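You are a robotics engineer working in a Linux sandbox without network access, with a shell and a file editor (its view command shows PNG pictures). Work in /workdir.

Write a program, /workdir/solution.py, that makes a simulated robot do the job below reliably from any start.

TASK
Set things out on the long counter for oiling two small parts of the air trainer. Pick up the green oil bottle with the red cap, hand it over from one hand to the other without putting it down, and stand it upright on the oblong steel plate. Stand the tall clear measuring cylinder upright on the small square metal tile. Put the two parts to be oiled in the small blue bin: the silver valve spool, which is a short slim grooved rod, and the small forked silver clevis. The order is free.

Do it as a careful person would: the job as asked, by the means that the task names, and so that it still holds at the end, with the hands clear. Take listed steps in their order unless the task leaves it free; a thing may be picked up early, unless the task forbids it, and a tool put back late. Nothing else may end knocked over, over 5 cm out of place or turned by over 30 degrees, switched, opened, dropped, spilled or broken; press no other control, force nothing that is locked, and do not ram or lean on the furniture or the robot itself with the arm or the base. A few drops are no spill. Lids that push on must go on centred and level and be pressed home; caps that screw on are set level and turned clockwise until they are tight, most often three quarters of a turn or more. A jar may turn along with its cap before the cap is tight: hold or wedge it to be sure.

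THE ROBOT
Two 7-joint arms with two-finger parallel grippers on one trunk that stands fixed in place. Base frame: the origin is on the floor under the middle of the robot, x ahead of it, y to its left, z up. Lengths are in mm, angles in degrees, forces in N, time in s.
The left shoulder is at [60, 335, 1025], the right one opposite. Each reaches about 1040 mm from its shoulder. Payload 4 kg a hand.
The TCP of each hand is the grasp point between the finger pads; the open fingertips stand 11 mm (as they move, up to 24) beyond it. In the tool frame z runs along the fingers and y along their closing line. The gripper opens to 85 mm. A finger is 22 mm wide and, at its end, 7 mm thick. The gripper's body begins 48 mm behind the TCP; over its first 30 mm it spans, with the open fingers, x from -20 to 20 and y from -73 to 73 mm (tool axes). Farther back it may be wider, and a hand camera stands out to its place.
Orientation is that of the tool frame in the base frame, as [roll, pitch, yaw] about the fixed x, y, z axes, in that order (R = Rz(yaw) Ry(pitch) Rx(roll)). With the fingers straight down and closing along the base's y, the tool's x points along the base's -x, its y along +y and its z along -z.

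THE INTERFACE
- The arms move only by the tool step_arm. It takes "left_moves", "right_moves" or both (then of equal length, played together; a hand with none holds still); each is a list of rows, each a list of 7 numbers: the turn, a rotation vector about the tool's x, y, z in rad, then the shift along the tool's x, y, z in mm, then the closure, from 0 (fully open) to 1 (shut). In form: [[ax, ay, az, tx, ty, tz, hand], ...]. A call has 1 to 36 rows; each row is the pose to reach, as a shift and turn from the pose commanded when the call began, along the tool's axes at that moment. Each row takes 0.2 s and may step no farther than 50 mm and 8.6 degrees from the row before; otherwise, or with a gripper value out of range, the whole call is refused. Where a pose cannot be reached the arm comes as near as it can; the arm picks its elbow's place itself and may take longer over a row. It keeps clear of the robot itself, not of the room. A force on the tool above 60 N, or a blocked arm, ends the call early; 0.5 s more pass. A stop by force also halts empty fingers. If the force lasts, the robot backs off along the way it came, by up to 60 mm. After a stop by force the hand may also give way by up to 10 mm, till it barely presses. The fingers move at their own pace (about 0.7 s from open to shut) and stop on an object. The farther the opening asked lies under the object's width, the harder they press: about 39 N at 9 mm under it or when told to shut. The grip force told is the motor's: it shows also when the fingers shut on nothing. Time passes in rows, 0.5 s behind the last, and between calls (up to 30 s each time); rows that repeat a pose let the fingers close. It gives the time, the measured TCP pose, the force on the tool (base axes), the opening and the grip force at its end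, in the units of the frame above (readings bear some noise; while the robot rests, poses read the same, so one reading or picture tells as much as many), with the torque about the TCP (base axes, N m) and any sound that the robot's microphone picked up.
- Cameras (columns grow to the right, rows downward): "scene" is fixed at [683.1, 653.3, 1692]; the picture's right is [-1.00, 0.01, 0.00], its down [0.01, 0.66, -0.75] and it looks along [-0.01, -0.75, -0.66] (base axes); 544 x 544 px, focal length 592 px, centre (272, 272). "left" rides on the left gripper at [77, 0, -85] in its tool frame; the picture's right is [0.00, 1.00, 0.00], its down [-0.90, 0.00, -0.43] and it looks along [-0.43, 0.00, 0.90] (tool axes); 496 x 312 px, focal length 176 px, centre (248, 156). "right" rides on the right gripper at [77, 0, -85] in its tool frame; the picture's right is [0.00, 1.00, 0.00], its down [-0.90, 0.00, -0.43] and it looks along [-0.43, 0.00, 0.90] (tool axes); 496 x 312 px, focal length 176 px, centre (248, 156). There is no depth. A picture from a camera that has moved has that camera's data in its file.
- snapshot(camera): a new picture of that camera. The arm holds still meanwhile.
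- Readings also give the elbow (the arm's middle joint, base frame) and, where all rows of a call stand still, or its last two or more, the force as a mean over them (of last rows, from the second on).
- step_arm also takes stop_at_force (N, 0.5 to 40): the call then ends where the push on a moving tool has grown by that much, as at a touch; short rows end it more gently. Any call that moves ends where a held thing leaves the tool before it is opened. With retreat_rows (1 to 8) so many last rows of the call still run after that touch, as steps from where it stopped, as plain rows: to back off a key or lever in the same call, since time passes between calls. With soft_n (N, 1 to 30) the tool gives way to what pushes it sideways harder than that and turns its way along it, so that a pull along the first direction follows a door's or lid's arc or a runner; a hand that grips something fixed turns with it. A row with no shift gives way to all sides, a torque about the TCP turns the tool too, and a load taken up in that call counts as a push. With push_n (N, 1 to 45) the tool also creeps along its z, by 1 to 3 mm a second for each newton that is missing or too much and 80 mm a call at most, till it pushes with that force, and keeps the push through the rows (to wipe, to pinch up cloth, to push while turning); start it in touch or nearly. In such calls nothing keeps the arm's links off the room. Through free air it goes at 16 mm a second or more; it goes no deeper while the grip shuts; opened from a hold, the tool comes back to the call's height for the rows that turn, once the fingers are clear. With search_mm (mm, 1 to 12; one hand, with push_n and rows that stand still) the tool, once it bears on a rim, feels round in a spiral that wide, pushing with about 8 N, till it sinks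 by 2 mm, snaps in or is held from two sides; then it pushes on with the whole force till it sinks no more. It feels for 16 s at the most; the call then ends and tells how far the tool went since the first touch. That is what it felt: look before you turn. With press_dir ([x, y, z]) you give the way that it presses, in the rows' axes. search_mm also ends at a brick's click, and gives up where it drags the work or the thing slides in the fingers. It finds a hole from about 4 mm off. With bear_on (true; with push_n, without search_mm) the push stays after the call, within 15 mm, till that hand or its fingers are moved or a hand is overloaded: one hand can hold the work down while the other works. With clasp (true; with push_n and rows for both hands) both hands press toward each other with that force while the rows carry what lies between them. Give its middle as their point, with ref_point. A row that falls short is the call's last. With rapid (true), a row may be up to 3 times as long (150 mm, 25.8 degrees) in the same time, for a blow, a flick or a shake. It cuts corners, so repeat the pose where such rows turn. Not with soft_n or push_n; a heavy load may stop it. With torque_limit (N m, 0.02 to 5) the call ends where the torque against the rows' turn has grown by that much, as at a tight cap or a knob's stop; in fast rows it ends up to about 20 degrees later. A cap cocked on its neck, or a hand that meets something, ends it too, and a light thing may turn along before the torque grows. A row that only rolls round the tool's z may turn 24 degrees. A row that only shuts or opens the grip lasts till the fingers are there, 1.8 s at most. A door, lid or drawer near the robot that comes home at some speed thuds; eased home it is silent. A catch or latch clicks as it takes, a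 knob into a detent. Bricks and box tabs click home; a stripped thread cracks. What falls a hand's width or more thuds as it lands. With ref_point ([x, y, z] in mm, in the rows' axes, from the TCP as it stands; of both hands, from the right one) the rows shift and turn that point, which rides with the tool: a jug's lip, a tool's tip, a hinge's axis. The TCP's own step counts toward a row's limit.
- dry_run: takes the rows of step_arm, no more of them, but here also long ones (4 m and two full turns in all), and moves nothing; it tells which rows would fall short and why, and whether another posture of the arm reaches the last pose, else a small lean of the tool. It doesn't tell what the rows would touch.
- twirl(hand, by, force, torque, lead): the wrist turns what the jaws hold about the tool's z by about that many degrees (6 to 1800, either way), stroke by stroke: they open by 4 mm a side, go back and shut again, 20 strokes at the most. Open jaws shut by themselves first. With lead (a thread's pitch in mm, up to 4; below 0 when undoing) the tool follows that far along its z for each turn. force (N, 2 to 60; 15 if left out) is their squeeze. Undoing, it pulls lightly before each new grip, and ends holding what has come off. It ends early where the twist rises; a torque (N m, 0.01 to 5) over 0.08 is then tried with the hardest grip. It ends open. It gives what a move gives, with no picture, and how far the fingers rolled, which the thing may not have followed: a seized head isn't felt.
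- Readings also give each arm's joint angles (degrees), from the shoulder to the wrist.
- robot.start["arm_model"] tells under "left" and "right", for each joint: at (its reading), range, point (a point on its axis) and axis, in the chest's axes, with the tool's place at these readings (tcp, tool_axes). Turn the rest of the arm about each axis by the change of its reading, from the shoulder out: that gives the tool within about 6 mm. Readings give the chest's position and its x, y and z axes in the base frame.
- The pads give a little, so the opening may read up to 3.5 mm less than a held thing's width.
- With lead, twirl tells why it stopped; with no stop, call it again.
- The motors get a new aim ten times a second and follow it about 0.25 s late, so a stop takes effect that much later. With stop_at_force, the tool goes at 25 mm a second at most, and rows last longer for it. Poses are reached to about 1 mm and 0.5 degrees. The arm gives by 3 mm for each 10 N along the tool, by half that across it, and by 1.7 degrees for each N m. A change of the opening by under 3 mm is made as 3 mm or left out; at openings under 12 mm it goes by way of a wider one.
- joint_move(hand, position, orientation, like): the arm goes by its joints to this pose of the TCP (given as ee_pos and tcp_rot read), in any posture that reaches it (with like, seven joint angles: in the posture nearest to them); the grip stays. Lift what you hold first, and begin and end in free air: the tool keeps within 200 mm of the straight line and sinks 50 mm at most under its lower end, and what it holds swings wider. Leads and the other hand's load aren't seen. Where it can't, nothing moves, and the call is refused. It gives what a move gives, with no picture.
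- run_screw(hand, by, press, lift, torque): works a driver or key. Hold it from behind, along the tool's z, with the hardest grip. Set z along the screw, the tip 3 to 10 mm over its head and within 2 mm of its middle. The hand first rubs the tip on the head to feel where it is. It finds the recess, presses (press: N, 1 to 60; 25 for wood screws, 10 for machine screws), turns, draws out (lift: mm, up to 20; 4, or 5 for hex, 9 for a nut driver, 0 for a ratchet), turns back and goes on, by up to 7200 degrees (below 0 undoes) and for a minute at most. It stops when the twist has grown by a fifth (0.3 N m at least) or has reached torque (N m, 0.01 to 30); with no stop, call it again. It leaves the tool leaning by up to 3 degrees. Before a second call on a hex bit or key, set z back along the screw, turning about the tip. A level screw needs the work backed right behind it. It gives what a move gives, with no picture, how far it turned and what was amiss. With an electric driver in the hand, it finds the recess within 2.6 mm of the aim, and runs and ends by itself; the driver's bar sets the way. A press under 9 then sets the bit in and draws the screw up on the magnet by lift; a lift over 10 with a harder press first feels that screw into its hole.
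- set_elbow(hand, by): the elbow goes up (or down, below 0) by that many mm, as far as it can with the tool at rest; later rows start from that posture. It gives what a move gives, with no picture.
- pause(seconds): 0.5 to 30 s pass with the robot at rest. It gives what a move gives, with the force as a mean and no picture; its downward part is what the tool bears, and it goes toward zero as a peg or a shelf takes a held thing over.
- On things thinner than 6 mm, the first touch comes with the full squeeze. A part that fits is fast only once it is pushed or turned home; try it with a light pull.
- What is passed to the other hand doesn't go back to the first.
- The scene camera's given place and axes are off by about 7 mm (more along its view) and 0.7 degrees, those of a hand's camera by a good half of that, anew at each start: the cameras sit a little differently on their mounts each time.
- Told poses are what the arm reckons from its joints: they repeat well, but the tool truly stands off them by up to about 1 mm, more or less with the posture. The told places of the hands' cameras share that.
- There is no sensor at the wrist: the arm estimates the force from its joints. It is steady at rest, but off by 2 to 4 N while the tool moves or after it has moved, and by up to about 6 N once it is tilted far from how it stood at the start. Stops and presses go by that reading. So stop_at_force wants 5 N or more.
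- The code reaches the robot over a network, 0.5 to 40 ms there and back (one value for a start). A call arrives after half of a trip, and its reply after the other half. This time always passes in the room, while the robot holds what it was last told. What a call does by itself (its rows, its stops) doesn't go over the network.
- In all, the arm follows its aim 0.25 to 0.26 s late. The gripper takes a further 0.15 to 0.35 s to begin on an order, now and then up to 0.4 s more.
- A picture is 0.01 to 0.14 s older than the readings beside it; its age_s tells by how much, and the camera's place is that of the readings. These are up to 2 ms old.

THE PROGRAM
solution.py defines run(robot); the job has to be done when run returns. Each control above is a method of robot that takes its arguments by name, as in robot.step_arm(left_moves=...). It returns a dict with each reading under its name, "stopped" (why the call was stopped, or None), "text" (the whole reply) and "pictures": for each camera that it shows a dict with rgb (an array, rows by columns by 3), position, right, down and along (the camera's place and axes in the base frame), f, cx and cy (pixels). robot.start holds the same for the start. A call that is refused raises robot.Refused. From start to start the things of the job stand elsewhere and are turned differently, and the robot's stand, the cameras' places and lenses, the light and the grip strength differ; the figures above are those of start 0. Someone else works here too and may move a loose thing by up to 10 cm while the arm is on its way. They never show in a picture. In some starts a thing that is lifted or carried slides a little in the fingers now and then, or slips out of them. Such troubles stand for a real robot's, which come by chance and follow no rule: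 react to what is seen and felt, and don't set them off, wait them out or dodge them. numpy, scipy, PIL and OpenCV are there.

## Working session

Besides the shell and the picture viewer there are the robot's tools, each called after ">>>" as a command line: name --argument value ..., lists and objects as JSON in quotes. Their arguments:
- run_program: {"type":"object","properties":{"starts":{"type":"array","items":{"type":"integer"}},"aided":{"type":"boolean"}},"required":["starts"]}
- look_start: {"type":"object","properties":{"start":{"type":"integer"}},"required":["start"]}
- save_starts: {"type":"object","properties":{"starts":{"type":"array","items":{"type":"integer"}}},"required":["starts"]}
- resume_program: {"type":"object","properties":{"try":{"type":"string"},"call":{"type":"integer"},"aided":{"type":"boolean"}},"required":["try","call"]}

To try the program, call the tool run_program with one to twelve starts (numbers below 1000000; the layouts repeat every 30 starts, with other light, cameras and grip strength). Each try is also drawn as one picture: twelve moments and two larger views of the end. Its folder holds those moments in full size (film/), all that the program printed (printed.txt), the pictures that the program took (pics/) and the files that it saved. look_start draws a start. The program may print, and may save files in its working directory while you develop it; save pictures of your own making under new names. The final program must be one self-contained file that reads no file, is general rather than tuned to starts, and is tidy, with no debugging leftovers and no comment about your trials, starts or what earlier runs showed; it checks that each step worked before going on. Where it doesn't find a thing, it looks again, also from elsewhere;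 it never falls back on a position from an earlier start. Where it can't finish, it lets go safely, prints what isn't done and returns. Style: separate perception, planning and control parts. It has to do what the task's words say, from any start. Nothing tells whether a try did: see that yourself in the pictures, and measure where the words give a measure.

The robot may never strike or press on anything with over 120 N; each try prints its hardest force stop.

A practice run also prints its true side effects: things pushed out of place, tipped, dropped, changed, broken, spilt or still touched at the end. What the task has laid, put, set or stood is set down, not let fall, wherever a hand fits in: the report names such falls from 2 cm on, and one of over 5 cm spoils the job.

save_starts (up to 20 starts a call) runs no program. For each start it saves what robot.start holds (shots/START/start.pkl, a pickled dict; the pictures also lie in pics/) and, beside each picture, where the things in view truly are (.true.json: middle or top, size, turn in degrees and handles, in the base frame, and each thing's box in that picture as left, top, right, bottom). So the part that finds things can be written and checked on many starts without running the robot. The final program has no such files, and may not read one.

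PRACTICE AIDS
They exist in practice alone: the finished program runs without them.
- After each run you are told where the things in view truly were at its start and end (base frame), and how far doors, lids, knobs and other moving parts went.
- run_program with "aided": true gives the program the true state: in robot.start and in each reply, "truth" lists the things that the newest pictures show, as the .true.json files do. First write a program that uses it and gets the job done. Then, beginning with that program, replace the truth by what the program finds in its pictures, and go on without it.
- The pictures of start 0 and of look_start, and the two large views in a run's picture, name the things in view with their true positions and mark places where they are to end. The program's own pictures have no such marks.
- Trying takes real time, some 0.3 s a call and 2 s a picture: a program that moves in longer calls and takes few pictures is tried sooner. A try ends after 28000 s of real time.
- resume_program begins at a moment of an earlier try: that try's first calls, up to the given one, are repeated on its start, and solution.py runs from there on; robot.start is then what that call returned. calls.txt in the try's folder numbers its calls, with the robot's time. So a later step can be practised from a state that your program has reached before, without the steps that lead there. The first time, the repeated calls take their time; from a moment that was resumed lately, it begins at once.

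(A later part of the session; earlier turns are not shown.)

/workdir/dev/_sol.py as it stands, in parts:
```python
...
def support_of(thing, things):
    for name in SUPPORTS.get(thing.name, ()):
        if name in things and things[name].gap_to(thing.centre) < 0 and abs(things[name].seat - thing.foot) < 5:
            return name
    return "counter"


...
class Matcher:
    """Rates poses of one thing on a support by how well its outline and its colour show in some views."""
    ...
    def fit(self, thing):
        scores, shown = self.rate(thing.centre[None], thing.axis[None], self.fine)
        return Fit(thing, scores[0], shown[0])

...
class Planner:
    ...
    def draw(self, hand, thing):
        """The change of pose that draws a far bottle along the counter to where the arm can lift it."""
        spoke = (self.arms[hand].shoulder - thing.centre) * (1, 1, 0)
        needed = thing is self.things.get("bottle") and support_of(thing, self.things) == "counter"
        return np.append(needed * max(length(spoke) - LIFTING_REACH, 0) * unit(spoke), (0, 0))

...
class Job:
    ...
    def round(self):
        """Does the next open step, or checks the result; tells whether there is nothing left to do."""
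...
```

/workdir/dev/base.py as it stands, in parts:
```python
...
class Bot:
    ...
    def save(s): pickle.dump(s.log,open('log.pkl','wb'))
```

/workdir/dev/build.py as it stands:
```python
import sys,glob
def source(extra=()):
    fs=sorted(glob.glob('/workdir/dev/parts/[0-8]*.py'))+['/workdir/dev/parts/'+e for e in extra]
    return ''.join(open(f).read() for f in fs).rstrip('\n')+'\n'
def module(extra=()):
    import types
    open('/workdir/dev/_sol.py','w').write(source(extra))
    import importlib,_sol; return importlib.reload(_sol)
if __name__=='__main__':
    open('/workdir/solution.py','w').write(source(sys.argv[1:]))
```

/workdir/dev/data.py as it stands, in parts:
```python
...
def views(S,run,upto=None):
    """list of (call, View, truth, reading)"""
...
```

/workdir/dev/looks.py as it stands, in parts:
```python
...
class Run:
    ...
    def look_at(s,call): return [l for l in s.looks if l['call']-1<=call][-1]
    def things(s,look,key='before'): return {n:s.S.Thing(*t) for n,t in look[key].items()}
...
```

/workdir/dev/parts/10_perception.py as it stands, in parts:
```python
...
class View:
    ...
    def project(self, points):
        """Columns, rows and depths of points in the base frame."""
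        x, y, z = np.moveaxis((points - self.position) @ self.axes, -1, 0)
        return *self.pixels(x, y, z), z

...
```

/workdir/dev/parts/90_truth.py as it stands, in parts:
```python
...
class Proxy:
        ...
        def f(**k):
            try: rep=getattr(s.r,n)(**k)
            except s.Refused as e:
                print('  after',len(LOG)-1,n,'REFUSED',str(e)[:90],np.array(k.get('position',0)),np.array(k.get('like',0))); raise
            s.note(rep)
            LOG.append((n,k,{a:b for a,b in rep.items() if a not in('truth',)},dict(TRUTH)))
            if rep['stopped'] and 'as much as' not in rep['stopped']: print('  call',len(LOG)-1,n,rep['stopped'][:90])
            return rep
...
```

```bash
cd /workdir/dev; sed -n 1,470p parts/20_planning.py
```

```text
# --------------------------------------------------------------------------
# Planning: the arms
# --------------------------------------------------------------------------

PAD_HALF_WIDTH = 11.0
ARM_WEIGHTS = (18.2, 20.4, 11.1)  # the arm's weight as shared out to its elbow, wrist and TCP
WRIST_BALLS = np.array(
    [(0, y, -68, 20) for y in (-12, 12)]
    + [(0, y, -90, 22) for y in (-20, 20)]
    + [(-40, y, z, 15) for y in (-8, 8) for z in (-95, -110)]
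    + [(84, 0, -99, 21), (55, 0, -115, 10)]
    + [(62, y, -154, 24) for y in (-30, 0, 30)]
    + [(0, 0, z, 41) for z in (-135, -170, -205, -240)]
    + [(0, 0, -275, 54), (0, 0, -310, 64)], float)


def fingertip(opening):
    """How far the fingertips stand beyond the TCP; they swing out as they shut."""
    return np.sqrt(57.0 ** 2 - (opening / 2 - 5) ** 2) - 32


def pad_balls(opening):
    tip = fingertip(opening)
    return np.array([(x, side * (opening / 2 + 3.5), tip - back, 3.5) for side in (-1, 1)
                     for x in (-7.5, 0, 7.5) for back in (3.5, 13, 24, 34)])


def hand_balls(opening):
    """Balls (x, y, z, radius) round the hand behind its pads, in the tool frame."""
    half, out = opening / 2, fingertip(opening) - fingertip(FULL_OPENING)
    links = [(10, half + 7, out - 35), (5, half + 22, out - 41), (5, 0.8 * half + 31, out - 63),
             (5, 0.5 * half + 43, 1.5 * out - 84), (10, half / 2 + 12, out / 2 - 53)]
    fingers = [(sx * x, sy * y, z, 10) for x, y, z in links for sx in (-1, 1) for sy in (-1, 1)]
    return np.vstack([fingers, WRIST_BALLS])


def carried(balls, position, axes):
    """Balls of the tool frame at one or more poses of the tool."""
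    centres = position[..., None, :] + balls[:, :3] @ np.swapaxes(axes, -1, -2)
    return np.concatenate([centres, np.broadcast_to(balls[:, 3:], centres.shape[:-1] + (1,))], -1)


class Arm:
    """Kinematics of one arm, with its elbow kept up."""

    def __init__(self, model, chest):
        self.at = np.array(model["at"])
        self.limits = np.array(model["range"])
        self.points = np.array(model["point"]) + chest
        self.axes = unit(np.array(model["axis"]))
        self.tcp = np.array(model["tcp"]) + chest
        self.tool = np.array(model["tool_axes"]).T
        tcp, self.stretched_tool, points, axes = self.forward(np.zeros(7))
        self.signs = np.sign(axes[:, 1] + axes[:, 2])
        self.shoulder = np.array([*points[0, :2], points[1, 2]])
        self.upper, self.fore, self.hand = np.diff([*points[[1, 3, 5], 2], tcp[2]])

    def forward(self, joints):
        """The tool's position and axes, and each joint's point and axis."""
        turn, shift = np.eye(3), np.zeros(joints.shape[:-1] + (3,))
        points, axes = [], []
        for i, (point, axis) in enumerate(zip(self.points, self.axes)):
            points.append(turn @ point + shift)
            axes.append(np.broadcast_to(turn @ axis, shift.shape))
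            turn = turn @ turn_about(axis, joints[..., i] - self.at[i])
            shift = points[-1] - turn @ point
        return turn @ self.tcp + shift, turn @ self.tool, np.stack(points, -2), np.stack(axes, -2)

    def inverse(self, pose, flip=False):
        """Joint angles for poses (NaN out of reach). The wrist rather bends up for a low pitch, unless flipped."""
        axes = tool_axes(pose[..., 3], pose[..., 4])
        wrist = pose[..., :3] - self.hand * axes[..., 2] - self.shoulder
        cosine = (length(wrist) ** 2 - self.upper ** 2 - self.fore ** 2) / (2 * self.upper * self.fore)
        elbow = np.arccos(np.where(abs(cosine) < 1, cosine, np.nan))
        lean = np.arctan2(length(wrist[..., :2]), wrist[..., 2]) - np.arctan2(
            self.fore * np.sin(elbow), self.upper + self.fore * np.cos(elbow))
        pan, lean, elbow = heading_of(wrist), np.degrees(lean), np.degrees(elbow)
        m = turn_about((0, 1, 0), -lean - elbow) @ turn_about(UP, -pan) @ axes @ self.stretched_tool.T
        bias = np.clip((38 - pose[..., 4]) / 10, -0.7, 0.7) * length(m[..., :2, 2])
        s = np.where((m[..., 0, 2] < bias) != flip, -1.0, 1.0)
        twist, bend, roll = np.degrees([np.arctan2(s * m[..., 1, 2], s * m[..., 0, 2]),
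                                        s * np.arccos(np.clip(m[..., 2, 2], -1, 1)),
                                        np.arctan2(s * m[..., 2, 1], -s * m[..., 2, 0])])
        return np.stack([pan, lean, 0 * pan, elbow, twist, bend, roll], -1) * self.signs

    def slack(self, joints):
        """Degrees left to each joint's end, a stretched elbow counting as one."""
        slack = np.minimum(joints - self.limits[:, 0], self.limits[:, 1] - joints)
        slack[..., 3] = np.minimum(slack[..., 3], joints[..., 3] - 12)
        return np.nan_to_num(slack, nan=-1.0)

    def follow(self, joints, poses):
        """The postures that step_arm runs through along rows of poses: it turns the joints least."""
        track = []
        joints = np.broadcast_to(joints, (len(poses), 7))
        for pose in poses.transpose(1, 0, 2):
            for _ in range(2):
                position, axes, points, hinges = self.forward(joints)
                turn = np.cross(axes, tool_axes(pose[:, 3], pose[:, 4]), axis=1).sum(-1) / 2
                error = np.hstack([(pose[:, :3] - position) / 300, turn])
                rates = np.concatenate([np.cross(hinges, position[:, None] - points) / 300, hinges], -1)
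                pull = np.linalg.solve(rates.transpose(0, 2, 1) @ rates + 1e-4 * np.eye(6), error[..., None])
                joints = joints + np.clip(np.degrees(rates @ pull)[..., 0], -20, 20)
            track.append(joints)
        return np.stack(track, 1)

    def moment(self, joints, weight):
        """The moment (N m) of the arm and its load about the shoulder."""
        position, _, points, _ = self.forward(joints)
        elbow, wrist, tcp = (length((p - self.shoulder)[..., :2]) / 1000
                             for p in (points[..., 3, :], points[..., 5, :], position))
        return ARM_WEIGHTS[0] * elbow + ARM_WEIGHTS[1] * wrist + (ARM_WEIGHTS[2] + weight) * tcp

    def balls(self, joints, opening, load=None):
        """Balls round the arm, and round the pads with their load, in the base frame."""
        position, axes, points, _ = self.forward(joints)
        links = [points[..., a, :] + share * (points[..., b, :] - points[..., a, :])
                 for a, b, count in ((0, 1, 2), (1, 3, 7), (3, 5, 6))
                 for share in np.arange(count) / count]
        links = np.stack(links, -2)
        links = np.concatenate([links, np.full(links.shape[:-1] + (1,), 62.0)], -1)
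        ends = pad_balls(opening) if load is None else np.vstack([pad_balls(opening), load.balls])
        return (np.concatenate([links, carried(hand_balls(opening), position, axes)], -2),
                carried(ends, position, axes))


# --------------------------------------------------------------------------
# Planning: free space and paths
# --------------------------------------------------------------------------

TRAVEL_MARGIN = 18.0
HAUL_MARGIN = 12.0
CLOSE_MARGIN = 7.0
OVER_RIM = 2.0  # a part skims the bin's rim, so that it can't fall far into the bin
LEAST_MARGIN = 2.5
AMPLE_MARGIN = 35.0
LEAST_SLACK = 5.0
EASY_MOMENT = 31.0
MOST_MOMENT = 34.0
PATH_TRIES = 1500
HALT_BEFORE = 120.0
CARRY_STEP = 12.0
DETOURS = (0, -40, 40, -85, 85, -145, 145, -220, 220)
SAFE_FROM_EDGE = WORK_AREA[0][0] + 120
FURNITURE = [(-10, 0, 0, 0, 0, 60, 0, 2000), (1100, -1330, 0, 500, 500, 0, 0, 2000)]  # the trunk, the counter's end
UNSEEN_THINGS = (900, 0, 0, 520, 1000, 0, 0, COUNTER + 182)

Leg = namedtuple("Leg", "position axes joints bound_for")


def prisms_of(thing):
    """Upright prisms (x, y, yaw, half length, half width, rounding, foot, top) round a thing."""
    (x, y), (a, b) = thing.centre[:2], thing.size[:2] / 2
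    if thing.name == "bottle" and thing.standing:
        return [(x, y, 0, 0, 0, r, thing.foot, thing.foot + h) for r, h in ((a, 141), (25, 149), (15, 170))]
    if thing.standing:
        return [(x, y, 0, 0, 0, a, thing.foot, thing.top)]
    if thing.name == "bin":
        wall = (a - BIN_INSIDE) / 2
        return [(*(thing.centre + (a - wall) * level(yaw))[:2], yaw, wall, a, 0, thing.foot, thing.top)
                for yaw in thing.yaw + np.arange(0, 360, 90)]
    return [(x, y, thing.yaw, a, b, 0, thing.foot, thing.top)]


def prism_gap(balls, prism):
    x, y, yaw, a, b, rounding, foot, top = prism
    c, s, _ = level(yaw)
    dx, dy = balls[..., 0] - x, balls[..., 1] - y
    u, v = abs(c * dx + s * dy) - a, abs(c * dy - s * dx) - b
    side = np.hypot(np.maximum(u, 0), np.maximum(v, 0)) + np.minimum(np.maximum(u, v), 0) - rounding
    over = np.maximum(balls[..., 2] - top, foot - balls[..., 2])
    gap = np.hypot(np.maximum(side, 0), np.maximum(over, 0)) + np.minimum(np.maximum(side, over), 0)
    return (gap - balls[..., 3]).min(-1)


def prisms_gap(balls, prisms):
    return np.min([prism_gap(balls, prism) for prism in prisms], 0)


def ball_gap(these, those):
    a, b = these[..., :3], those[..., :3]
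    squares = (a ** 2).sum(-1)[..., :, None] + (b ** 2).sum(-1)[..., None, :] - 2 * a @ np.swapaxes(b, -1, -2)
    return (np.sqrt(np.maximum(squares, 0)) - these[..., :, None, 3] - those[..., None, :, 3]).min((-1, -2))


def between(start, goal, step, turn=4.0):
    """Poses at even steps of at most so many mm and degrees, up to the goal."""
    count = max(1, int(np.ceil(max(length((goal - start)[:3]) / step, length((goal - start)[3:]) / turn))))
    return np.linspace(start, goal, count + 1)[1:]


class Space:
    """What one arm has to keep clear of: the counter, the things, the furniture, the other arm."""

    def __init__(self, arm, things, other=None, blind=False, leeway=0.0):
        self.arm = arm
        self.things = things
        self.other = other
        self.leeway = leeway
        self.prisms = {name: prisms_of(thing) for name, thing in things.items()}
        self.prisms["trainer"] = [(TRAINER_FRONT + 500, trainer_side(things) + 500, 0, 500, 500, 0, 0, 2000)]
        self.prisms["room"] = FURNITURE + [UNSEEN_THINGS] * blind

    def outward(self, place):
        return heading_of(place[..., :3] - self.arm.shoulder)

    def gaps(self, joints, opening, load=None, touch=()):
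        """The gap to each obstacle in each posture. The pads and their load may meet what touch names."""
        body, ends = self.arm.balls(joints, opening, load)
        body[..., 3] -= self.leeway
        whole = np.concatenate([body, ends], -2)
        above = (body if "counter" in touch else whole)[..., 2:, :]
        gaps = [(above[..., 2] - above[..., 3]).min(-1) - COUNTER]
        gaps += [prisms_gap(body if name in touch else whole, prisms) for name, prisms in self.prisms.items()]
        if self.other is not None:
            gaps.append(ball_gap(whole, self.other))
        return np.array(gaps)

    def ground_gap(self, places, but=()):
        """How far places lie from the nearest thing, seen from above."""
        gaps = [thing.gap_to(places) for name, thing in self.things.items() if name not in but]
        return np.min(gaps + [np.full(places.shape[:-1], 1000.0)], 0)

    def rate(self, poses, opening, load=None, touch=(), ample=AMPLE_MARGIN):
        """How roomy and easy each row of poses is, at its worst; -inf where it can't be done."""
        joints = self.arm.inverse(poses)
        slack = self.arm.slack(joints)
        moment = self.arm.moment(np.nan_to_num(joints), WEIGHTS[load.name] if load else 0.0)
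        able = (slack.min((-1, -2)) > LEAST_SLACK) & (moment.max(-1) < MOST_MOMENT)
        scores = np.full(len(poses), -np.inf)
        if able.any():
            joints = joints[able]
            gap = self.gaps(joints, opening, load, touch).min((0, -1))
            strain = 0.6 * np.maximum(22 - slack[able], 0).sum(-1) + 8 * np.maximum(moment[able] - EASY_MOMENT, 0)
            strain += 5 * abs(np.sin(np.radians(joints[..., 4])) * np.sin(np.radians(joints[..., 5])))
            room = AMPLE_MARGIN * (2 * np.sqrt(np.clip(gap / ample, 0, 1)) - 1)
            scores[able] = np.where(gap > LEAST_MARGIN, room - strain.max(-1), -np.inf)
        return scores

    def spare_room(self, joints, opening, load, margin):
        """The room to spare along tracks of postures; near a tight end less than the margin is asked."""
        gaps, track = self.gaps(joints, opening, load), self.arm.forward(joints)[0]
        asked = margin
        for end, least in ((slice(1), -np.inf), (slice(-1, None), 1.5)):
            tight = np.minimum(np.maximum(gaps[..., end], least), np.maximum(gaps[..., end].min(0), CLOSE_MARGIN))
            asked = np.minimum(asked, tight - 1.5 + 0.15 * np.maximum(length(track - track[..., end, :]) - 80, 0))
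        return (gaps - asked).min((0, -1))

    def way_points(self, start, goal):
        """Poses above, beside and nearer the shoulder than both ends of a move and its middle."""
        poses = []
        for pose in pose_of(*self.arm.forward(np.array([start, (start + goal) / 2, goal]))[:2]):
            point, heading, pitch, outward = pose[:3], pose[3], pose[4], self.outward(pose)
            for rise, back in product((0, 50, 110, 180, 250), (0, 90, 220)):
                place = point + rise * UP - back * level(outward)
                poses.append([*place, heading, pitch])
                if rise > 100:
                    poses.append([*place, outward, np.clip(pitch, 20, 55)])
            for rise, back, pan in product((30, 160), (60, 220), (-18, 18)):
                spoke = turn_about(UP, pan) @ (point - self.arm.shoulder - back * level(outward))
                poses.append([*(self.arm.shoulder + spoke + rise * UP), heading + pan, pitch])
        return np.array(poses)

    def passable(self, a, b, opening):
        """Whether the straight joint move from a to b is free."""
        return self.spare_room(np.linspace(a, b, 4 + int(abs(b - a).max() / 1.5)), opening, None, TRAVEL_MARGIN) > 0

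    def halts(self, a, b):
        """Postures that cut a joint move into pieces which keep as near a straight line as joint_move wants."""
        for count in range(1, 7):
            cuts = np.linspace(a, b, count + 1)
            tracks = self.arm.forward(np.linspace(cuts[:-1], cuts[1:], 12))[0]
            stray = length(tracks - np.linspace(tracks[0], tracks[-1], 12)).max()
            if stray < 120 and (tracks[[0, -1], :, 2].min(0) - tracks[..., 2].min(0)).max() < 30:
                break
        return list(cuts[1:])

    def legs(self, start, pose, opening, barred, wary):
        """The joint moves of a path; if wary, with a halt a little before its end."""
        path = self.path(start, pose, opening, barred)
        if not path:
            return []
        halts = [(halt, b) for a, b in zip(path, path[1:]) for halt in self.halts(a, b)]
        last = np.linspace(halts[-2][0] if len(halts) > 1 else start, path[-1], 40)
        left = length(self.arm.forward(last)[0] - pose[:3])
        if wary and left[0] > 1.5 * HALT_BEFORE:
            halts.insert(-1, (last[left > HALT_BEFORE][-1], path[-1]))
        legs = [Leg(*self.arm.forward(halt)[:2], halt, node) for halt, node in halts]
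        return [*legs[:-1], Leg(pose[:3], tool_axes(*pose[3:]), path[-1], path[-1])]

    def path(self, start, pose, opening, barred):
        """For an empty hand: postures from the start on, joined by free joint moves; none without a way."""
        goal = self.arm.inverse(pose)
        if self.arm.slack(goal).min() < 1:
            return []
        vias = self.way_points(start, goal)
        nodes = np.vstack([start, goal, self.arm.inverse(vias), self.arm.inverse(vias, flip=True)])
        keep = (self.arm.slack(nodes).min(-1) > LEAST_SLACK) & (abs(nodes[:, 4]) < 140)
        keep[keep] = self.gaps(nodes[keep], opening).min(0) > TRAVEL_MARGIN
        keep[:2] = True
        nodes = nodes[keep]
        position = self.arm.forward(nodes)[0]
        costs = 60 + length(position - position[:, None]) + 2 * abs(nodes - nodes[:, None]).max(-1)
        for joints in barred:
            costs[0, abs(nodes - joints).max(-1) < 3] = 0
        checked = set()
        for _ in range(PATH_TRIES):
            total, before = dijkstra(costs, indices=0, return_predecessors=True)
            if np.isinf(total[1]):
                break
            route = [1]
            while route[0] != 0:
                route.insert(0, before[route[0]])
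            for i, j in zip(route, route[1:]):
                if (i, j) not in checked and not self.passable(nodes[i], nodes[j], opening):
                    costs[i, j] = costs[j, i] = 0
                    break
                checked.add((i, j))
            else:
                return list(nodes[route])
        return []

    def routes(self, start, goal, grip):
        """The corners of ways that rise to a height, bend once, and come down there or at the goal."""
        first, last = self.outward(start), self.outward(goal)
        goal = goal.copy()
        goal[3] = start[3] + wrap(last - first) + wrap(goal[3] - last) - wrap(start[3] - first)
        aside = np.array([*level(heading_of(goal - start) + 90), 0, 0])
        first, last = (pose[2] - grip.hang(pose[4]) for pose in (start, goal))
        profiles = set()
        for height in COUNTER + np.array(grip.carry_heights):
            up, down = max(first, height), max(last, height)
            profiles |= {(first, up, height, height, down, last), (first, first, height, height, down, last),
                         (first, up, max(up, last), last, last, last)}
        routes = []
        for profile, share, offset in product(sorted(profiles), (0.25, 0.5, 0.75), DETOURS):
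            for turned, swerve in ((share, 0), (share, -25), (share, 25), (0, 0), (1, 0)):
                via = start + (share, share, 0, turned, turned) * (goal - start) + offset * aside + (0, 0, 0, swerve, 0)
                routes.append(np.array([start, start, via, via, goal, goal]))
                routes[-1][:, 2] = profile
        routes = np.array(routes)
        routes[..., 2] += grip.hang(routes[..., 4])
        return routes

    def haul(self, joints, start, goal, grip, support):
        """Poses along a free way for a load: low and over bare counter if it can be; None without a way."""
        routes = self.routes(start, goal, grip)
        tracks = np.concatenate([np.linspace(routes[:, i], routes[:, i + 1], count, False, axis=1)
                                 for i, count in enumerate((3, 12, 2, 12, 3))] + [routes[:, 5:]], 1)
        legs = np.diff(routes, axis=1)
        costs = (length(legs[..., :2]) + 1.5 * abs(legs[..., 2]) + 1.5 * length(legs[..., 3:])).sum(-1)
        costs += 60 * (legs[:, 1, 2] > 5)
        costs += 0.3 * np.hypot(length(legs[..., :3]), 3 * length(legs[..., 3:])).sum(-1)
        ground = self.ground_gap(tracks[..., :3], [support]) - grip.width / 2
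        costs += 12 * np.clip(np.minimum(ground[:, [0, -1]].min(-1), 20) - ground.min(-1), 0, 25)
        costs += 5 * np.maximum(min(start[0], goal[0], SAFE_FROM_EDGE) - tracks[..., 0].min(-1), 0)
        space = self
        if support == "bin":
            box = self.things["bin"]
            height = tracks[..., 2] - grip.hang(tracks[..., 4]) - box.top - OVER_RIM
            costs += 130 * np.clip(height * (box.gap_to(tracks[..., :3]) < 20) - 0.3, 0, 3).max(-1)
            sunk = replace(box, centre=box.centre - (HAUL_MARGIN - OVER_RIM + 1) * UP)
            space = Space(self.arm, {**self.things, "bin": sunk}, self.other)
        for batch in np.array_split(np.argsort(costs), 40):
            postures = self.arm.follow(joints, tracks[batch])
            room = space.spare_room(postures, grip.width, grip, HAUL_MARGIN)
            missed = length(self.arm.forward(postures)[0] - tracks[batch, :, :3]).max(-1)
            able = (room > 0) & (missed < 12) & (self.arm.slack(postures)[:, 3:].min((-1, -2)) > 1)
            able &= self.arm.moment(postures, WEIGHTS[grip.name])[:, 3:].max(-1) < MOST_MOMENT + 0.5
            if able.any():
                route = routes[batch[np.where(able, costs[batch] - 3 * np.minimum(room, 12), np.inf).argmin()]]
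                legs = [between(a, b, CARRY_STEP) for a, b in zip(route, route[1:]) if length(b - a) > 0.1]
                return np.vstack([legs[0], *(np.vstack([a[-1], b]) for a, b in zip(legs, legs[1:]))])
        return None

    def stage(self, poses, grip):
        """How many poses to go before the next look: few where the load might sweep a thing along."""
        if grip.name in PARTS:
            skimming = prisms_gap(grip.ends_at(poses[:16]), sum(self.prisms.values(), [])) < OVER_RIM + 3
            return max(np.append(skimming, True).argmax(), 1)
        near = self.ground_gap(poses[:8, :3]) < grip.width / 2 + 3
        moving = length((poses[:8] - poses[0])[:, :2]) > 1
        return min(8, 3 + np.append(near & moving, True).argmax()) if (near & moving).any() else 8


# --------------------------------------------------------------------------
# Planning: grips and the order of the work
# --------------------------------------------------------------------------

APPROACH = 85.0
OVER_BIN = 75.0
BIN_PLAY = 6.0
MEETINGS_TRIED = 10
PART_GRIPS = (  # the fingers' play, shifts, gaps and leeway: roomy grips first, then those for tight places
    (24, (0,), (2,), 0),
    (8, (0, -5, 5), (2,), 0),
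    (6, (0, -4, 4, -8, 8, -11, 11), (2, 6), 8),
)
HIGH_GRIPS = {"bottle": 88.0, "cylinder": 95.0}
LOW_GRIP = 35.0
GRIP_SPACING = HIGH_GRIPS["bottle"] - LOW_GRIP
HIGHEST_HOLD = 130.0
LIFTING_REACH = 910.0
LONGEST_DRAW = 95.0
DROP_COSTS = {0: 0, 6: 9, 11: 17, 16: 32, 24: 70}
PLATE_LEEWAY = 20.0
PARKED = {"left": np.array([360.0, 380, 1230, -15, 55]), "right": np.array([350.0, -500, 1230, 10, 55])}


@dataclass
class Grip:
    """How a hand holds a thing: the thing's middle, long axis and upward direction in the tool frame."""

    name: str
    width: float
    centre: np.ndarray
    axis: np.ndarray
    up: np.ndarray
    merit: float = 0.0
    play: float = 35.0

    @property
    def opening(self):
        """The opening with which the fingers come and go."""
        return min(FULL_OPENING, self.width + self.play)

    @property
    def lift(self):
        return 14.0 if self.name in PARTS else 28.0

    @property
    def carry_heights(self):
        """Heights over the counter for the load's underside; a part at least just clears the bin's rim."""
        return (SIZES["bin"][2] + OVER_RIM, 89.0, 130.0, 200.0) if self.name in PARTS else (50.0, 75.0, 115.0, 200.0)

    @property
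    def upright_pitch(self):
        """The pitch at which the thing is set down."""
        return min(np.degrees(np.arctan2(-self.up[2], self.up[0])), 90.0)

    @property
    def height(self):
        """How far over a vessel's foot the pads hold it."""
        return SIZES[self.name][2] / 2 - self.centre @ self.axis

    @property
    def precarious(self):
        return self.name in PROFILES and self.height > HIGHEST_HOLD

    @property
    def endwise(self):
        return abs(self.axis[1]) > 0.7

    @cached_property
    def balls(self):
        """Balls round the held thing, in the tool frame."""
        if self.name not in PROFILES:
            long, _, thick = SIZES[self.name]
            spots = np.linspace(thick - long, long - thick, 5) / 2
            frame = np.array([self.axis, np.cross(self.axis, self.up), self.up])
            corners = grid(*[(-1, 1)] * 3).reshape(-1, 3) * (np.array(SIZES[self.name]) / 2 - 1) @ frame
            return np.array([(*(self.centre + s * self.axis), thick / 2) for s in spots]
                            + [(*(self.centre + corner), 1) for corner in corners if self.name == "clevis"])
        half = SIZES[self.name][2] / 2
        radius = SIZES[self.name][0] / 2
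        across = np.array([(0, 1, 0), np.cross(self.axis, (0, 1, 0))])
        rim = (radius - 6) * level(np.arange(0, 360, 45))[:, :2] @ across + (6 - half) * self.axis
        core = [(*(self.centre + (h - half) * self.axis), radius_at(self.name, h))
                for h in np.linspace(radius, 2 * half - 12, 7)]
        return np.array(core + [(*(self.centre + point), 6) for point in rim])
```

```bash
cd /workdir/dev; sed -n 470,880p parts/20_planning.py
```

```text
        return np.array(core + [(*(self.centre + point), 6) for point in rim])

    def ends_at(self, poses):
        """Balls round the pads and the held thing at poses of the hand."""
        balls = np.vstack([pad_balls(self.width), self.balls])
        return carried(balls, poses[..., :3], tool_axes(poses[..., 3], poses[..., 4]))

    def hang(self, pitch):
        """How far the load or the fingertips reach below the TCP."""
        ends = self.ends_at(np.multiply.outer(pitch, (0, 0, 0, 0, 1)))
        return (ends[..., 3] - ends[..., 2]).max(-1)

    def hovering(self, pose):
        """The pose over a given one at which a carry ends."""
        return raised(pose, max(COUNTER + self.carry_heights[0] + self.hang(pose[4]) - pose[2], 0))

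    def poses(self, centre, headings, pitch):
        """Poses of the hand that have the thing's middle at the given place."""
        headings, pitch = np.broadcast_arrays(np.array(headings, float), pitch)
        position = centre - tool_axes(headings, pitch) @ self.centre
        return np.concatenate([position, np.stack([headings, pitch], -1)], -1)

    def thing_at(self, position, axes):
        """The held thing, with the tool at that pose."""
        return Thing(self.name, position + axes @ self.centre, axes @ self.axis)

    def holding(self, centre, position, axes):
        """This grip with the thing's middle at a place, but midway between the pads, and the tool at that pose."""
        return replace(self, centre=(centre - position) @ axes * (1, 0, 1))


def vessel_grip(name, height, pitch):
    """A grip round an upright vessel, at a height over its foot."""
    axes = tool_axes(0.0, pitch)
    centre = (SIZES[name][2] / 2 - height) * UP + (1 if name == "bottle" else 4, 0, 0)
    return Grip(name, 2 * radius_at(name, height), centre @ axes, UP @ axes, UP @ axes, 0.3 * (pitch - 30))


def part_grip(name, endwise, pitch, play, ahead, tip_gap):
    """A grip on a lying part, by its ends or across, with the fingertips just over the surface.

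    The part's middle lies so far ahead of the middle of the pads.
    """
    width, middle = SIZES[name][0 if endwise else 1], SIZES[name][2] / 2
    tip, p = fingertip(width), np.radians(pitch)
    corner = tip * np.array([np.cos(p), 0, -np.sin(p)]) - PAD_HALF_WIDTH * np.array([np.sin(p), 0, np.cos(p)])
    rise = middle - tip_gap
    behind = rise / np.tan(p)
    before = min(rise * np.tan(p), 2 * PAD_HALF_WIDTH / np.sin(p) - behind)
    axes = tool_axes(0.0, pitch)
    centre = corner + ((before - behind) / 2 + ahead * (1 if endwise else 2), 0, rise)
    axis = np.array([0.0, 1, 0]) if endwise else axes[0]
    merit = 4 - 0.25 * abs(85 - pitch) - 10 * endwise - abs(ahead) - 2 * tip_gap
    return Grip(name, width, centre @ axes, axis, UP @ axes, merit, play)


def toppling_grip(name, pitch, play):
    """A grip round a part that stands on end. With the fingers upright it leans so far that it will lie down."""
    axes = tool_axes(0.0, pitch)
    return Grip(name, SIZES[name][1], np.array([0.0, 0, 12]), UP @ axes, -axes[0], -0.3 * abs(pitch - 40), play)


def backed_off(poses, distance):
    back = -distance * tool_axes(poses[..., 3], poses[..., 4])[..., 2]
    return poses + np.concatenate([back, 0 * back[..., :2]], -1)


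def raised(poses, height):
    return poses + np.array([0, 0, height, 0, 0])


@dataclass
class Choice:
    """A rated way to take or leave a thing. A take names how it is left, and a place if that isn't the goal."""

    score: float = -np.inf
    hand: str = None
    grip: Grip = None
    pose: np.ndarray = None
    leave: "Choice" = None
    aside: Thing = None

    def __bool__(self):
        return bool(np.isfinite(self.score))

    def adapted_to(self, grip):
        """The pose that has the thing at the same place, after it has slid in the hand."""
        thing = self.grip.thing_at(self.pose[:3], tool_axes(*self.pose[3:]))
        return replace(self, grip=grip, pose=grip.poses(thing.centre, *self.pose[3:]))


def best(choices):
    return max(choices, key=lambda choice: choice.score, default=Choice())


def jointly(*scores):
    """The score of steps that all have to work: mostly that of the worst."""
    return min(scores) + 0.1 * (np.mean(scores) - min(scores)) if np.isfinite(min(scores)) else -np.inf


def in_place(name, things, slack=1.0):
    """Whether a thing is seen to rest well on or in its goal."""
    thing, goal = things.get(name), things.get(GOALS[name])
    if thing is None or goal is None:
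        return False
    offset = abs((thing.centre - goal.centre) @ turn_about(UP, goal.yaw))[:2]
    if name in PARTS:
        return offset.max() < BIN_INSIDE and thing.centre[2] < goal.top
    allowed = 10 * slack + np.array([PLATE_LEEWAY * (name == "bottle"), 0])
    return thing.standing and support_of(thing, things) == goal.name and (offset < allowed).all()


@dataclass
class Planner:
    """Chooses hands, grips and poses. Once the bottle is handed over, only its keeper takes it."""

    arms: dict
    things: dict
    giver: str = None
    keeper: str = None
    failures: tuple = ()
    leeway: float = 0.0

    def having(self, *things):
        return replace(self, things={**self.things, **{thing.name: thing for thing in things}})

    def space(self, hand, without=None, other=None):
        things = {name: thing for name, thing in self.things.items() if name != without}
        return Space(self.arms[hand], things, other, leeway=self.leeway)

    def hands_for(self, name):
        return (self.keeper,) if name == "bottle" and self.keeper else HANDS

    def shunned(self, hand, poses):
        """A penalty for poses like those that have failed before."""
        return sum(25.0 * (length(pose_change(pose, poses)) < 20) for failed, pose in self.failures if failed == hand)

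    def draw(self, hand, thing):
        """The change of pose that draws a far bottle along the counter to where the arm can lift it."""
        spoke = (self.arms[hand].shoulder - thing.centre) * (1, 1, 0)
        needed = thing is self.things.get("bottle") and support_of(thing, self.things) == "counter"
        return np.append(needed * max(length(spoke) - LIFTING_REACH, 0) * unit(spoke), (0, 0))

    def choose(self, hand, grip, thing, poses, merits=0.0, other=None):
        """The best of some poses at a thing, for coming or going empty and for rising or sinking with it."""
        space, touch = self.space(hand, thing.name, other), ("counter", support_of(thing, self.things))
        empty = np.stack([backed_off(poses, share * APPROACH) for share in (0, 0.3, 0.65, 1)], 1)
        draw = self.draw(hand, thing)
        if length(draw) > LONGEST_DRAW:
            return Choice()
        loaded = np.stack([poses, raised(poses, grip.lift * (other is None))], 1) + draw
        scores = self.space(hand, thing.name).rate(loaded, grip.width, None if grip.name in PARTS else grip, touch)
        able = np.isfinite(scores)
        if able.any():
            scores[able] = np.minimum(scores[able], space.rate(empty[able], grip.opening, touch=touch))
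        scores += grip.merit + merits - 0.25 * length(draw) - self.shunned(hand, poses)
        return Choice(scores.max(), hand, grip, poses[scores.argmax()])

    # Ways to take and to leave things

    def stand(self, hand, grip, thing, heading=None, other=None):
        """The best pose at which a grip meets an upright vessel, near a heading if one is given."""
        headings = self.space(hand).outward(thing.centre) + np.arange(-90, 91, 7.5)
        merits = 0.0 if heading is None else -0.12 * abs(wrap(headings - heading))
        return self.choose(hand, grip, thing, grip.poses(thing.centre, headings, grip.upright_pitch), merits, other)

    def on_goal(self, name, along=0.0):
        goal = self.things[GOALS[name]]
        return upright(name, goal.centre + along * goal.axis, goal.top)

    def onto_goal(self, hand, grip, heading=None):
        """The best pose for standing a vessel on its goal; on the plate a little nearer if that is far."""
        choices = [self.stand(hand, grip, self.on_goal(grip.name), heading)]
        if grip.name == "bottle" and choices[0].score < 5:
            plate = self.things["plate"]
            nearer = np.sign((self.arms[hand].shoulder - plate.centre) @ plate.axis)
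            for along in (PLATE_LEEWAY / 2, PLATE_LEEWAY):
                choice = self.stand(hand, grip, self.on_goal("bottle", nearer * along), heading)
                choices.append(replace(choice, score=choice.score - 0.3 * along))
        return best(choices)

    def bin_poses(self, hand, grip):
        """Poses at which a part can be let go in the bin, and their scores: the lower the better."""
        box, space = self.things["bin"], self.space(hand, grip.name)
        pitches = (90, 75, 60) if grip.endwise else (grip.upright_pitch,)
        options = []
        for turn, pitch, aside, ahead in product(range(0, 360, 45), pitches, range(-24, 25, 8), (0, 14)):
            along, across = level(box.yaw + turn + np.array([0, 90]))
            if not (grip.endwise and ahead):
                shift = aside * along if grip.endwise else aside * across + ahead * along
                options.append(grip.poses(box.centre + shift, box.yaw + turn, pitch))
        options = np.array(options)
        options[:, 2] = box.seat + grip.hang(options[:, 4])
        poses, scores = [], []
        for drop, cost in DROP_COSTS.items():
            if np.max(scores, initial=-np.inf) < AMPLE_MARGIN - cost:
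                rows = np.stack([raised(options, height) for height in (drop, 25, 45, OVER_BIN)], 1)
                poses.append(rows[:, 0])
                scores.append(space.rate(rows, grip.width + BIN_PLAY, grip, ("counter",), 8.0) - cost)
        poses = np.vstack(poses)
        return poses, np.concatenate(scores) - self.shunned(hand, poses)

    @cached_property
    def room_for_spool(self):
        """If the spool is still to be laid, the best ways to do it: their scores and the balls of the room needed."""
        take = "spool" in self.things and not in_place("spool", self.things) and self.part_transfer("spool")
        if not take:
            return None
        poses, scores = self.bin_poses(take.hand, take.grip)
        top = np.argsort(-scores)[:30]
        return scores[top] - scores.max(), take.grip.ends_at(poses[top])

    def into_bin(self, hand, grip, heading=None):
        """The best pose at which to let a part go in the bin, leaving room for the other."""
        box = self.things["bin"]
        poses, scores = self.bin_poses(hand, grip)
        laid = carried(grip.balls, poses[:, :3], tool_axes(poses[:, 3], poses[:, 4]))
        if grip.name == "spool" and not in_place("clevis", self.things):
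            scores += 0.7 * np.minimum(length((laid.mean(1)[:, :3] - box.centre)[:, :2]), 16)
        if grip.name == "clevis" and self.room_for_spool:
            losses, needed = self.room_for_spool
            laid[..., 2] -= (poses[:, 2] - grip.hang(poses[:, 4]) - box.seat)[:, None]
            scores += (losses - 3 * np.clip(8 - ball_gap(laid[:, None], needed), 0, 11)).max(-1)
        if heading is not None:
            outward = self.space(hand).outward(box.centre)
            scores -= 0.08 * abs(wrap(poses[:, 3] - outward) - wrap(heading - outward))
        return Choice(scores.max(), hand, grip, poses[scores.argmax()])

    def put_aside(self, hand, grip, pose):
        """The nearest pose at which a load can be left on bare counter."""
        space = self.space(hand)
        radius = (SIZES[grip.name][0] + 1) / 2
        choice = Choice()
        for distance, direction in [(0, 0), *product((30, 60, 100, 160), range(0, 360, 45))]:
            place = pose[:3] + tool_axes(pose[3], pose[4]) @ grip.centre + distance * level(direction)
            place[2] = COUNTER + SIZES[grip.name][2] / 2
            bare = space.ground_gap(place) > radius + min(distance / 2, 15)
            if bare and place[0] > min(pose[0] - 10, SAFE_FROM_EDGE) and choice.score < 25 - 0.5 * distance:
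                headings = np.append(pose[3], space.outward(place) + np.arange(-60, 61, 20))
                merits = -0.5 * distance - 0.3 * np.minimum(abs(wrap(headings - pose[3])), 60)
                poses = grip.poses(place, headings, grip.upright_pitch)
                poses[:, 2] = COUNTER + grip.hang(poses[:, 4])
                choice = best([choice, self.choose(hand, grip, Thing(grip.name, place, UP), poses, merits)])
        return choice

    # Whole transfers

    def part_transfer(self, name):
        return next(filter(None, (self.part_transfer_with(name, *kind) for kind in PART_GRIPS)), Choice())

    def part_transfer_with(self, name, play, shifts, tip_gaps, leeway):
        part, plans = self.things[name], []
        for endwise, hand in product((False, True), HANDS):
            takes = []
            for pitch, ahead, tip_gap in product((90, 80, 70, 60, 50, 42), shifts, tip_gaps):
                grip = part_grip(name, endwise, pitch, play, ahead, tip_gap)
                if part.on_end:
                    pitch -= 30
                    grip = toppling_grip(name, pitch, play)
                poses = grip.poses(part.centre, part.yaw + 90 * endwise + np.array([0, 180]), pitch)
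                takes.append(replace(self, leeway=leeway).choose(hand, grip, part, poses))
            for take in sorted(filter(None, takes), key=lambda choice: -choice.score)[:2]:
                if take.score > best(plans).score - 3:
                    leave = self.into_bin(hand, take.grip, take.pose[3])
                    plans.append(replace(take, score=jointly(take.score, 10 + leave.score), leave=leave))
        return best(plans)

    def vessel_transfer(self, name, aside=None):
        """One hand moves a standing vessel onto its goal, or to a place aside."""
        plans = []
        for hand, pitch in product(self.hands_for(name), (10, 18, 25, 32)):
            grip = vessel_grip(name, HIGH_GRIPS[name], pitch)
            take = self.stand(hand, grip, self.things[name])
            if take:
                leave = self.stand(hand, grip, aside) if aside else self.onto_goal(hand, grip)
                plans.append(replace(take, score=jointly(take.score, leave.score), leave=leave, aside=aside))
        return best(plans)

    def bottle_transfer(self):
        """One hand takes the bottle high or low; the other takes it over there where it is free."""
        high = [vessel_grip("bottle", HIGH_GRIPS["bottle"], pitch) for pitch in (8, 15, 22)]
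        low = [vessel_grip("bottle", LOW_GRIP, pitch) for pitch in (10, 14, 18)]
        plans = []
        for giver, (first, second) in product(HANDS, ((high, low), (low, high))):
            take = best(self.stand(giver, grip, self.things["bottle"]) for grip in first)
            if take:
                leave = best(self.onto_goal(OTHER[giver], grip) for grip in second)
                score = jointly(take.score, leave.score) + 30 * (giver == self.giver)
                plans.append(replace(take, score=score, leave=leave))
        return best(plans)

    def righting(self, name):
        """One hand takes a lying vessel from above, to stand it up nearby."""
        vessel, plans = self.things[name], []
        for hand, height, pitch in product(self.hands_for(name), (80, 60, 100), (4, 12, 20)):
            grip = vessel_grip(name, height, pitch)
            poses = grip.poses(vessel.centre, [vessel.yaw], pitch + 90)
            take = self.choose(hand, grip, vessel, poses, -0.2 * abs(height - 80))
            plans.append(replace(take, aside=vessel))
        return best(plans)

    def transfer(self, name):
        if name in PARTS:
            return self.part_transfer(name)
        if not self.things[name].standing:
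            return self.righting(name)
        return self.bottle_transfer() if name == "bottle" and not self.keeper else self.vessel_transfer(name)

    def detour(self, side, start, goal):
        """A penalty for a way of the bottle that is roundabout or high."""
        space = self.space(side.hand, "bottle")
        poses = space.haul(space.arm.inverse(start), start, goal, side.grip, "plate")
        if poses is None:
            return 100.0
        return 0.08 * max(length(np.diff(poses[:, :3], axis=0)).sum() - length((goal - start)[:3]) - 25, 0)

    def meeting(self, take, start):
        """The pose in which the giver offers the bottle: low, over bare counter and on its way."""
        giver, receiver = take, take.leave
        places = grid(np.arange(520.0, 821, 60), np.arange(-420, 241, 60), (0, 60, 140)).reshape(-1, 3)
        costs = 0.25 * places[:, 2] + 0.03 * sum(length((places - side.pose[:3])[:, :2]) for side in (giver, receiver))
        costs += 0.6 * np.clip(60 - self.space(giver.hand, "bottle").ground_gap(places), 0, 40)
        places[:, 2] += COUNTER + giver.grip.carry_heights[0] + SIZES["bottle"][2] / 2
        sides = []
        for side in (giver, receiver):
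            headings = (-1 if side.hand == "left" else 1) * np.array([20, 35, 50, 65, 80])
            poses = side.grip.poses(places[:, None], headings + np.zeros((len(places), 1)), side.grip.upright_pitch)
            rows = np.stack([poses, backed_off(poses, APPROACH)], -2).reshape(-1, 2, 5)
            space = self.space(side.hand, "bottle")
            scores = np.minimum(space.rate(rows, FULL_OPENING), space.rate(rows[:, :1], side.grip.width, side.grip))
            sides.append((poses, scores.reshape(poses.shape[:2]) - self.shunned(side.hand, poses)))
        (gives, give_scores), (takes, take_scores) = sides
        scores = np.minimum(give_scores[:, :, None], take_scores[:, None, :]) - costs[:, None, None]
        scores -= 0.4 * np.maximum(110 - abs(gives[:, :, None, 3] - takes[:, None, :, 3]), 0)
        plans = {}
        for index in np.argsort(-scores, axis=None)[:200]:
            place, i, j = np.unravel_index(index, scores.shape)
            score, give, get = scores[place, i, j], gives[place, i], takes[place, j]
            if len(plans) == MEETINGS_TRIED or score <= best(plans.values()).score:
                break
            pair = [np.vstack(self.arms[hand].balls(self.arms[hand].inverse(pose), FULL_OPENING))
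                    for hand, pose in ((giver.hand, give), (receiver.hand, get))]
            if place not in plans and ball_gap(*pair) > 4:
                score -= self.detour(giver, start, give)
                score -= self.detour(receiver, get, receiver.grip.hovering(receiver.pose))
                plans[place] = Choice(score, giver.hand, giver.grip, give)
        return best(plans.values())

    def take_over(self, hand, held, bottle, other):
        """The best way to take the bottle above or below the grip in which the other hand holds it."""
        below = min(LOW_GRIP, held.height - GRIP_SPACING + 3)
        above = max(HIGH_GRIPS["bottle"], held.height + GRIP_SPACING - 3)
        plans = []
        for height, pitch in product((below, above), (4, 10, 14, 18, 22)):
            grip = vessel_grip("bottle", height, pitch)
            take = 18 < height < HIGHEST_HOLD - 6 and self.stand(hand, grip, bottle, other=other)
            if take:
                plans.append(replace(take, score=jointly(take.score + 12, self.onto_goal(hand, grip).score)))
        return best(plans)

    # The order

    def best_order(self, names):
        """The open transfers as choices, in the order whose worst step is best."""
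        known = {}

        def steps(order):
            for i, name in enumerate(order):
                moved = tuple(sorted(set(order[:i]) & set(PROFILES)))
                if (name, moved) not in known:
                    known[name, moved] = self.having(*map(self.on_goal, moved)).transfer(name)
                yield name, known[name, moved]

        def rating(order):
            scores = np.maximum([choice.score for _, choice in steps(order)], -1000)
            rolls_about = set(PARTS) <= set(order) and order.index("spool") < order.index("clevis")
            return scores.mean() + min(scores.min(), 20) - 3 * rolls_about

        return dict(steps(max(permutations(names), key=rating)))

    def making_way(self, name):
        """A vessel's move to a free place after which a transfer that can't be done now can be done."""
        plans = []
        places = grid(np.arange(530.0, 831, 75), np.arange(-490, 211, 70), [COUNTER]).reshape(-1, 3)
        for vessel in (self.things[other] for other in PROFILES if other in self.things):
            out_of_reach = upright(vessel.name, (5000, 0), COUNTER)
            if not vessel.standing or not (vessel.name == name or self.having(out_of_reach).transfer(name)):
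                continue
            free = places[self.space("left", vessel.name).ground_gap(places) > 65]
            for place in free[np.argsort(length(free - vessel.centre))]:
                after = self.having(upright(vessel.name, place, COUNTER))
                score = after.transfer(name).score
                if score > best(plans).score and GOALS[vessel.name] in self.things:
                    move = self.vessel_transfer(vessel.name, after.things[vessel.name])
                    plans.append(replace(move, score=min(move.score, score, after.transfer(vessel.name).score)))
                if best(plans).score > 12:
                    break
        return best(plans)

    def next_take(self, names):
        """What to take next, and how."""
        steps = self.best_order(names)
        for name, choice in steps.items():
            if not choice and not self.transfer(name):
                move = self.making_way(name)
                if move:
                    return move
        return next(filter(None, map(self.transfer, steps)), Choice())
```

```bash
cd /workdir/dev; export OMP_NUM_THREADS=1 OPENBLAS_NUM_THREADS=1; cat > /tmp/b1.py <<'E'
import build,data,looks,numpy as np,sys,cv2
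from PIL import Image
S=build.module()
np.set_printoptions(precision=2,suppress=True,linewidth=200)
ims=[]
for run,call,name in [('027_start112',94,'bin'),('027_start113',226,'bin'),('027_start110',190,'clevis')]:
    R=looks.Run(S,run); l=R.look_at(call); V=R.views(l); th=R.things(l); af=R.things(l,'after')
    m=S.Matcher(th[name],V,th,S.support_of(th[name],th)); print(run,'old',m.fit(th[name]).score,m.fit(th[name]).shown,'new',m.fit(af[name]).score,m.fit(af[name]).shown)
    for v in V:
        m=S.Matcher(th[name],[v],th,None); print('  ',v.camera,[(round(f.score,2),round(f.shown)) for f in (m.fit(th[name]),m.fit(af[name]))])
    row=[]
    for v in V:
        im=data.draw(S,v,[af[name]],3); c,r,d=v.project(af[name].centre); c,r=int(np.clip(c*3,240,im.shape[1]-240)),int(np.clip(r*3,180,im.shape[0]-180))
        row.append(im[r-180:r+180,c-240:c+240])
    ims.append(np.hstack(row))
Image.fromarray(np.vstack(ims)).save('/tmp/b1.png')
E
PYTHONPATH=.:$PYTHONPATH python3 /tmp/b1.py
```

```text
027_start112 old 0.17079499110859497 48.632320404052734 new 0.32884507131114 129.1769962310791
   scene [(np.float64(0.0), 0), (np.float64(0.03), 22)]
   left [(np.float64(0.0), 0), (np.float64(0.0), 0)]
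   right [(np.float64(0.17), 49), (np.float64(0.33), 107)]
027_start113 old 0.13705119604233476 126.56759643554688 new 0.392261340102976 315.7861442565918
   scene [(np.float64(0.06), 16), (np.float64(0.15), 45)]
   left [(np.float64(0.0), 67), (np.float64(0.33), 160)]
   right [(np.float64(0.0), 43), (np.float64(0.21), 110)]
027_start110 old 0.0005755703124968659 389.3268394470215 new 0.0 0.0
   scene [(np.float64(0.0), 21), (np.float64(0.0), 0)]
   left [(np.float64(-0.0), 114), (np.float64(0.0), 0)]
   right [(np.float64(0.0), 255), (np.float64(0.0), 0)]
```

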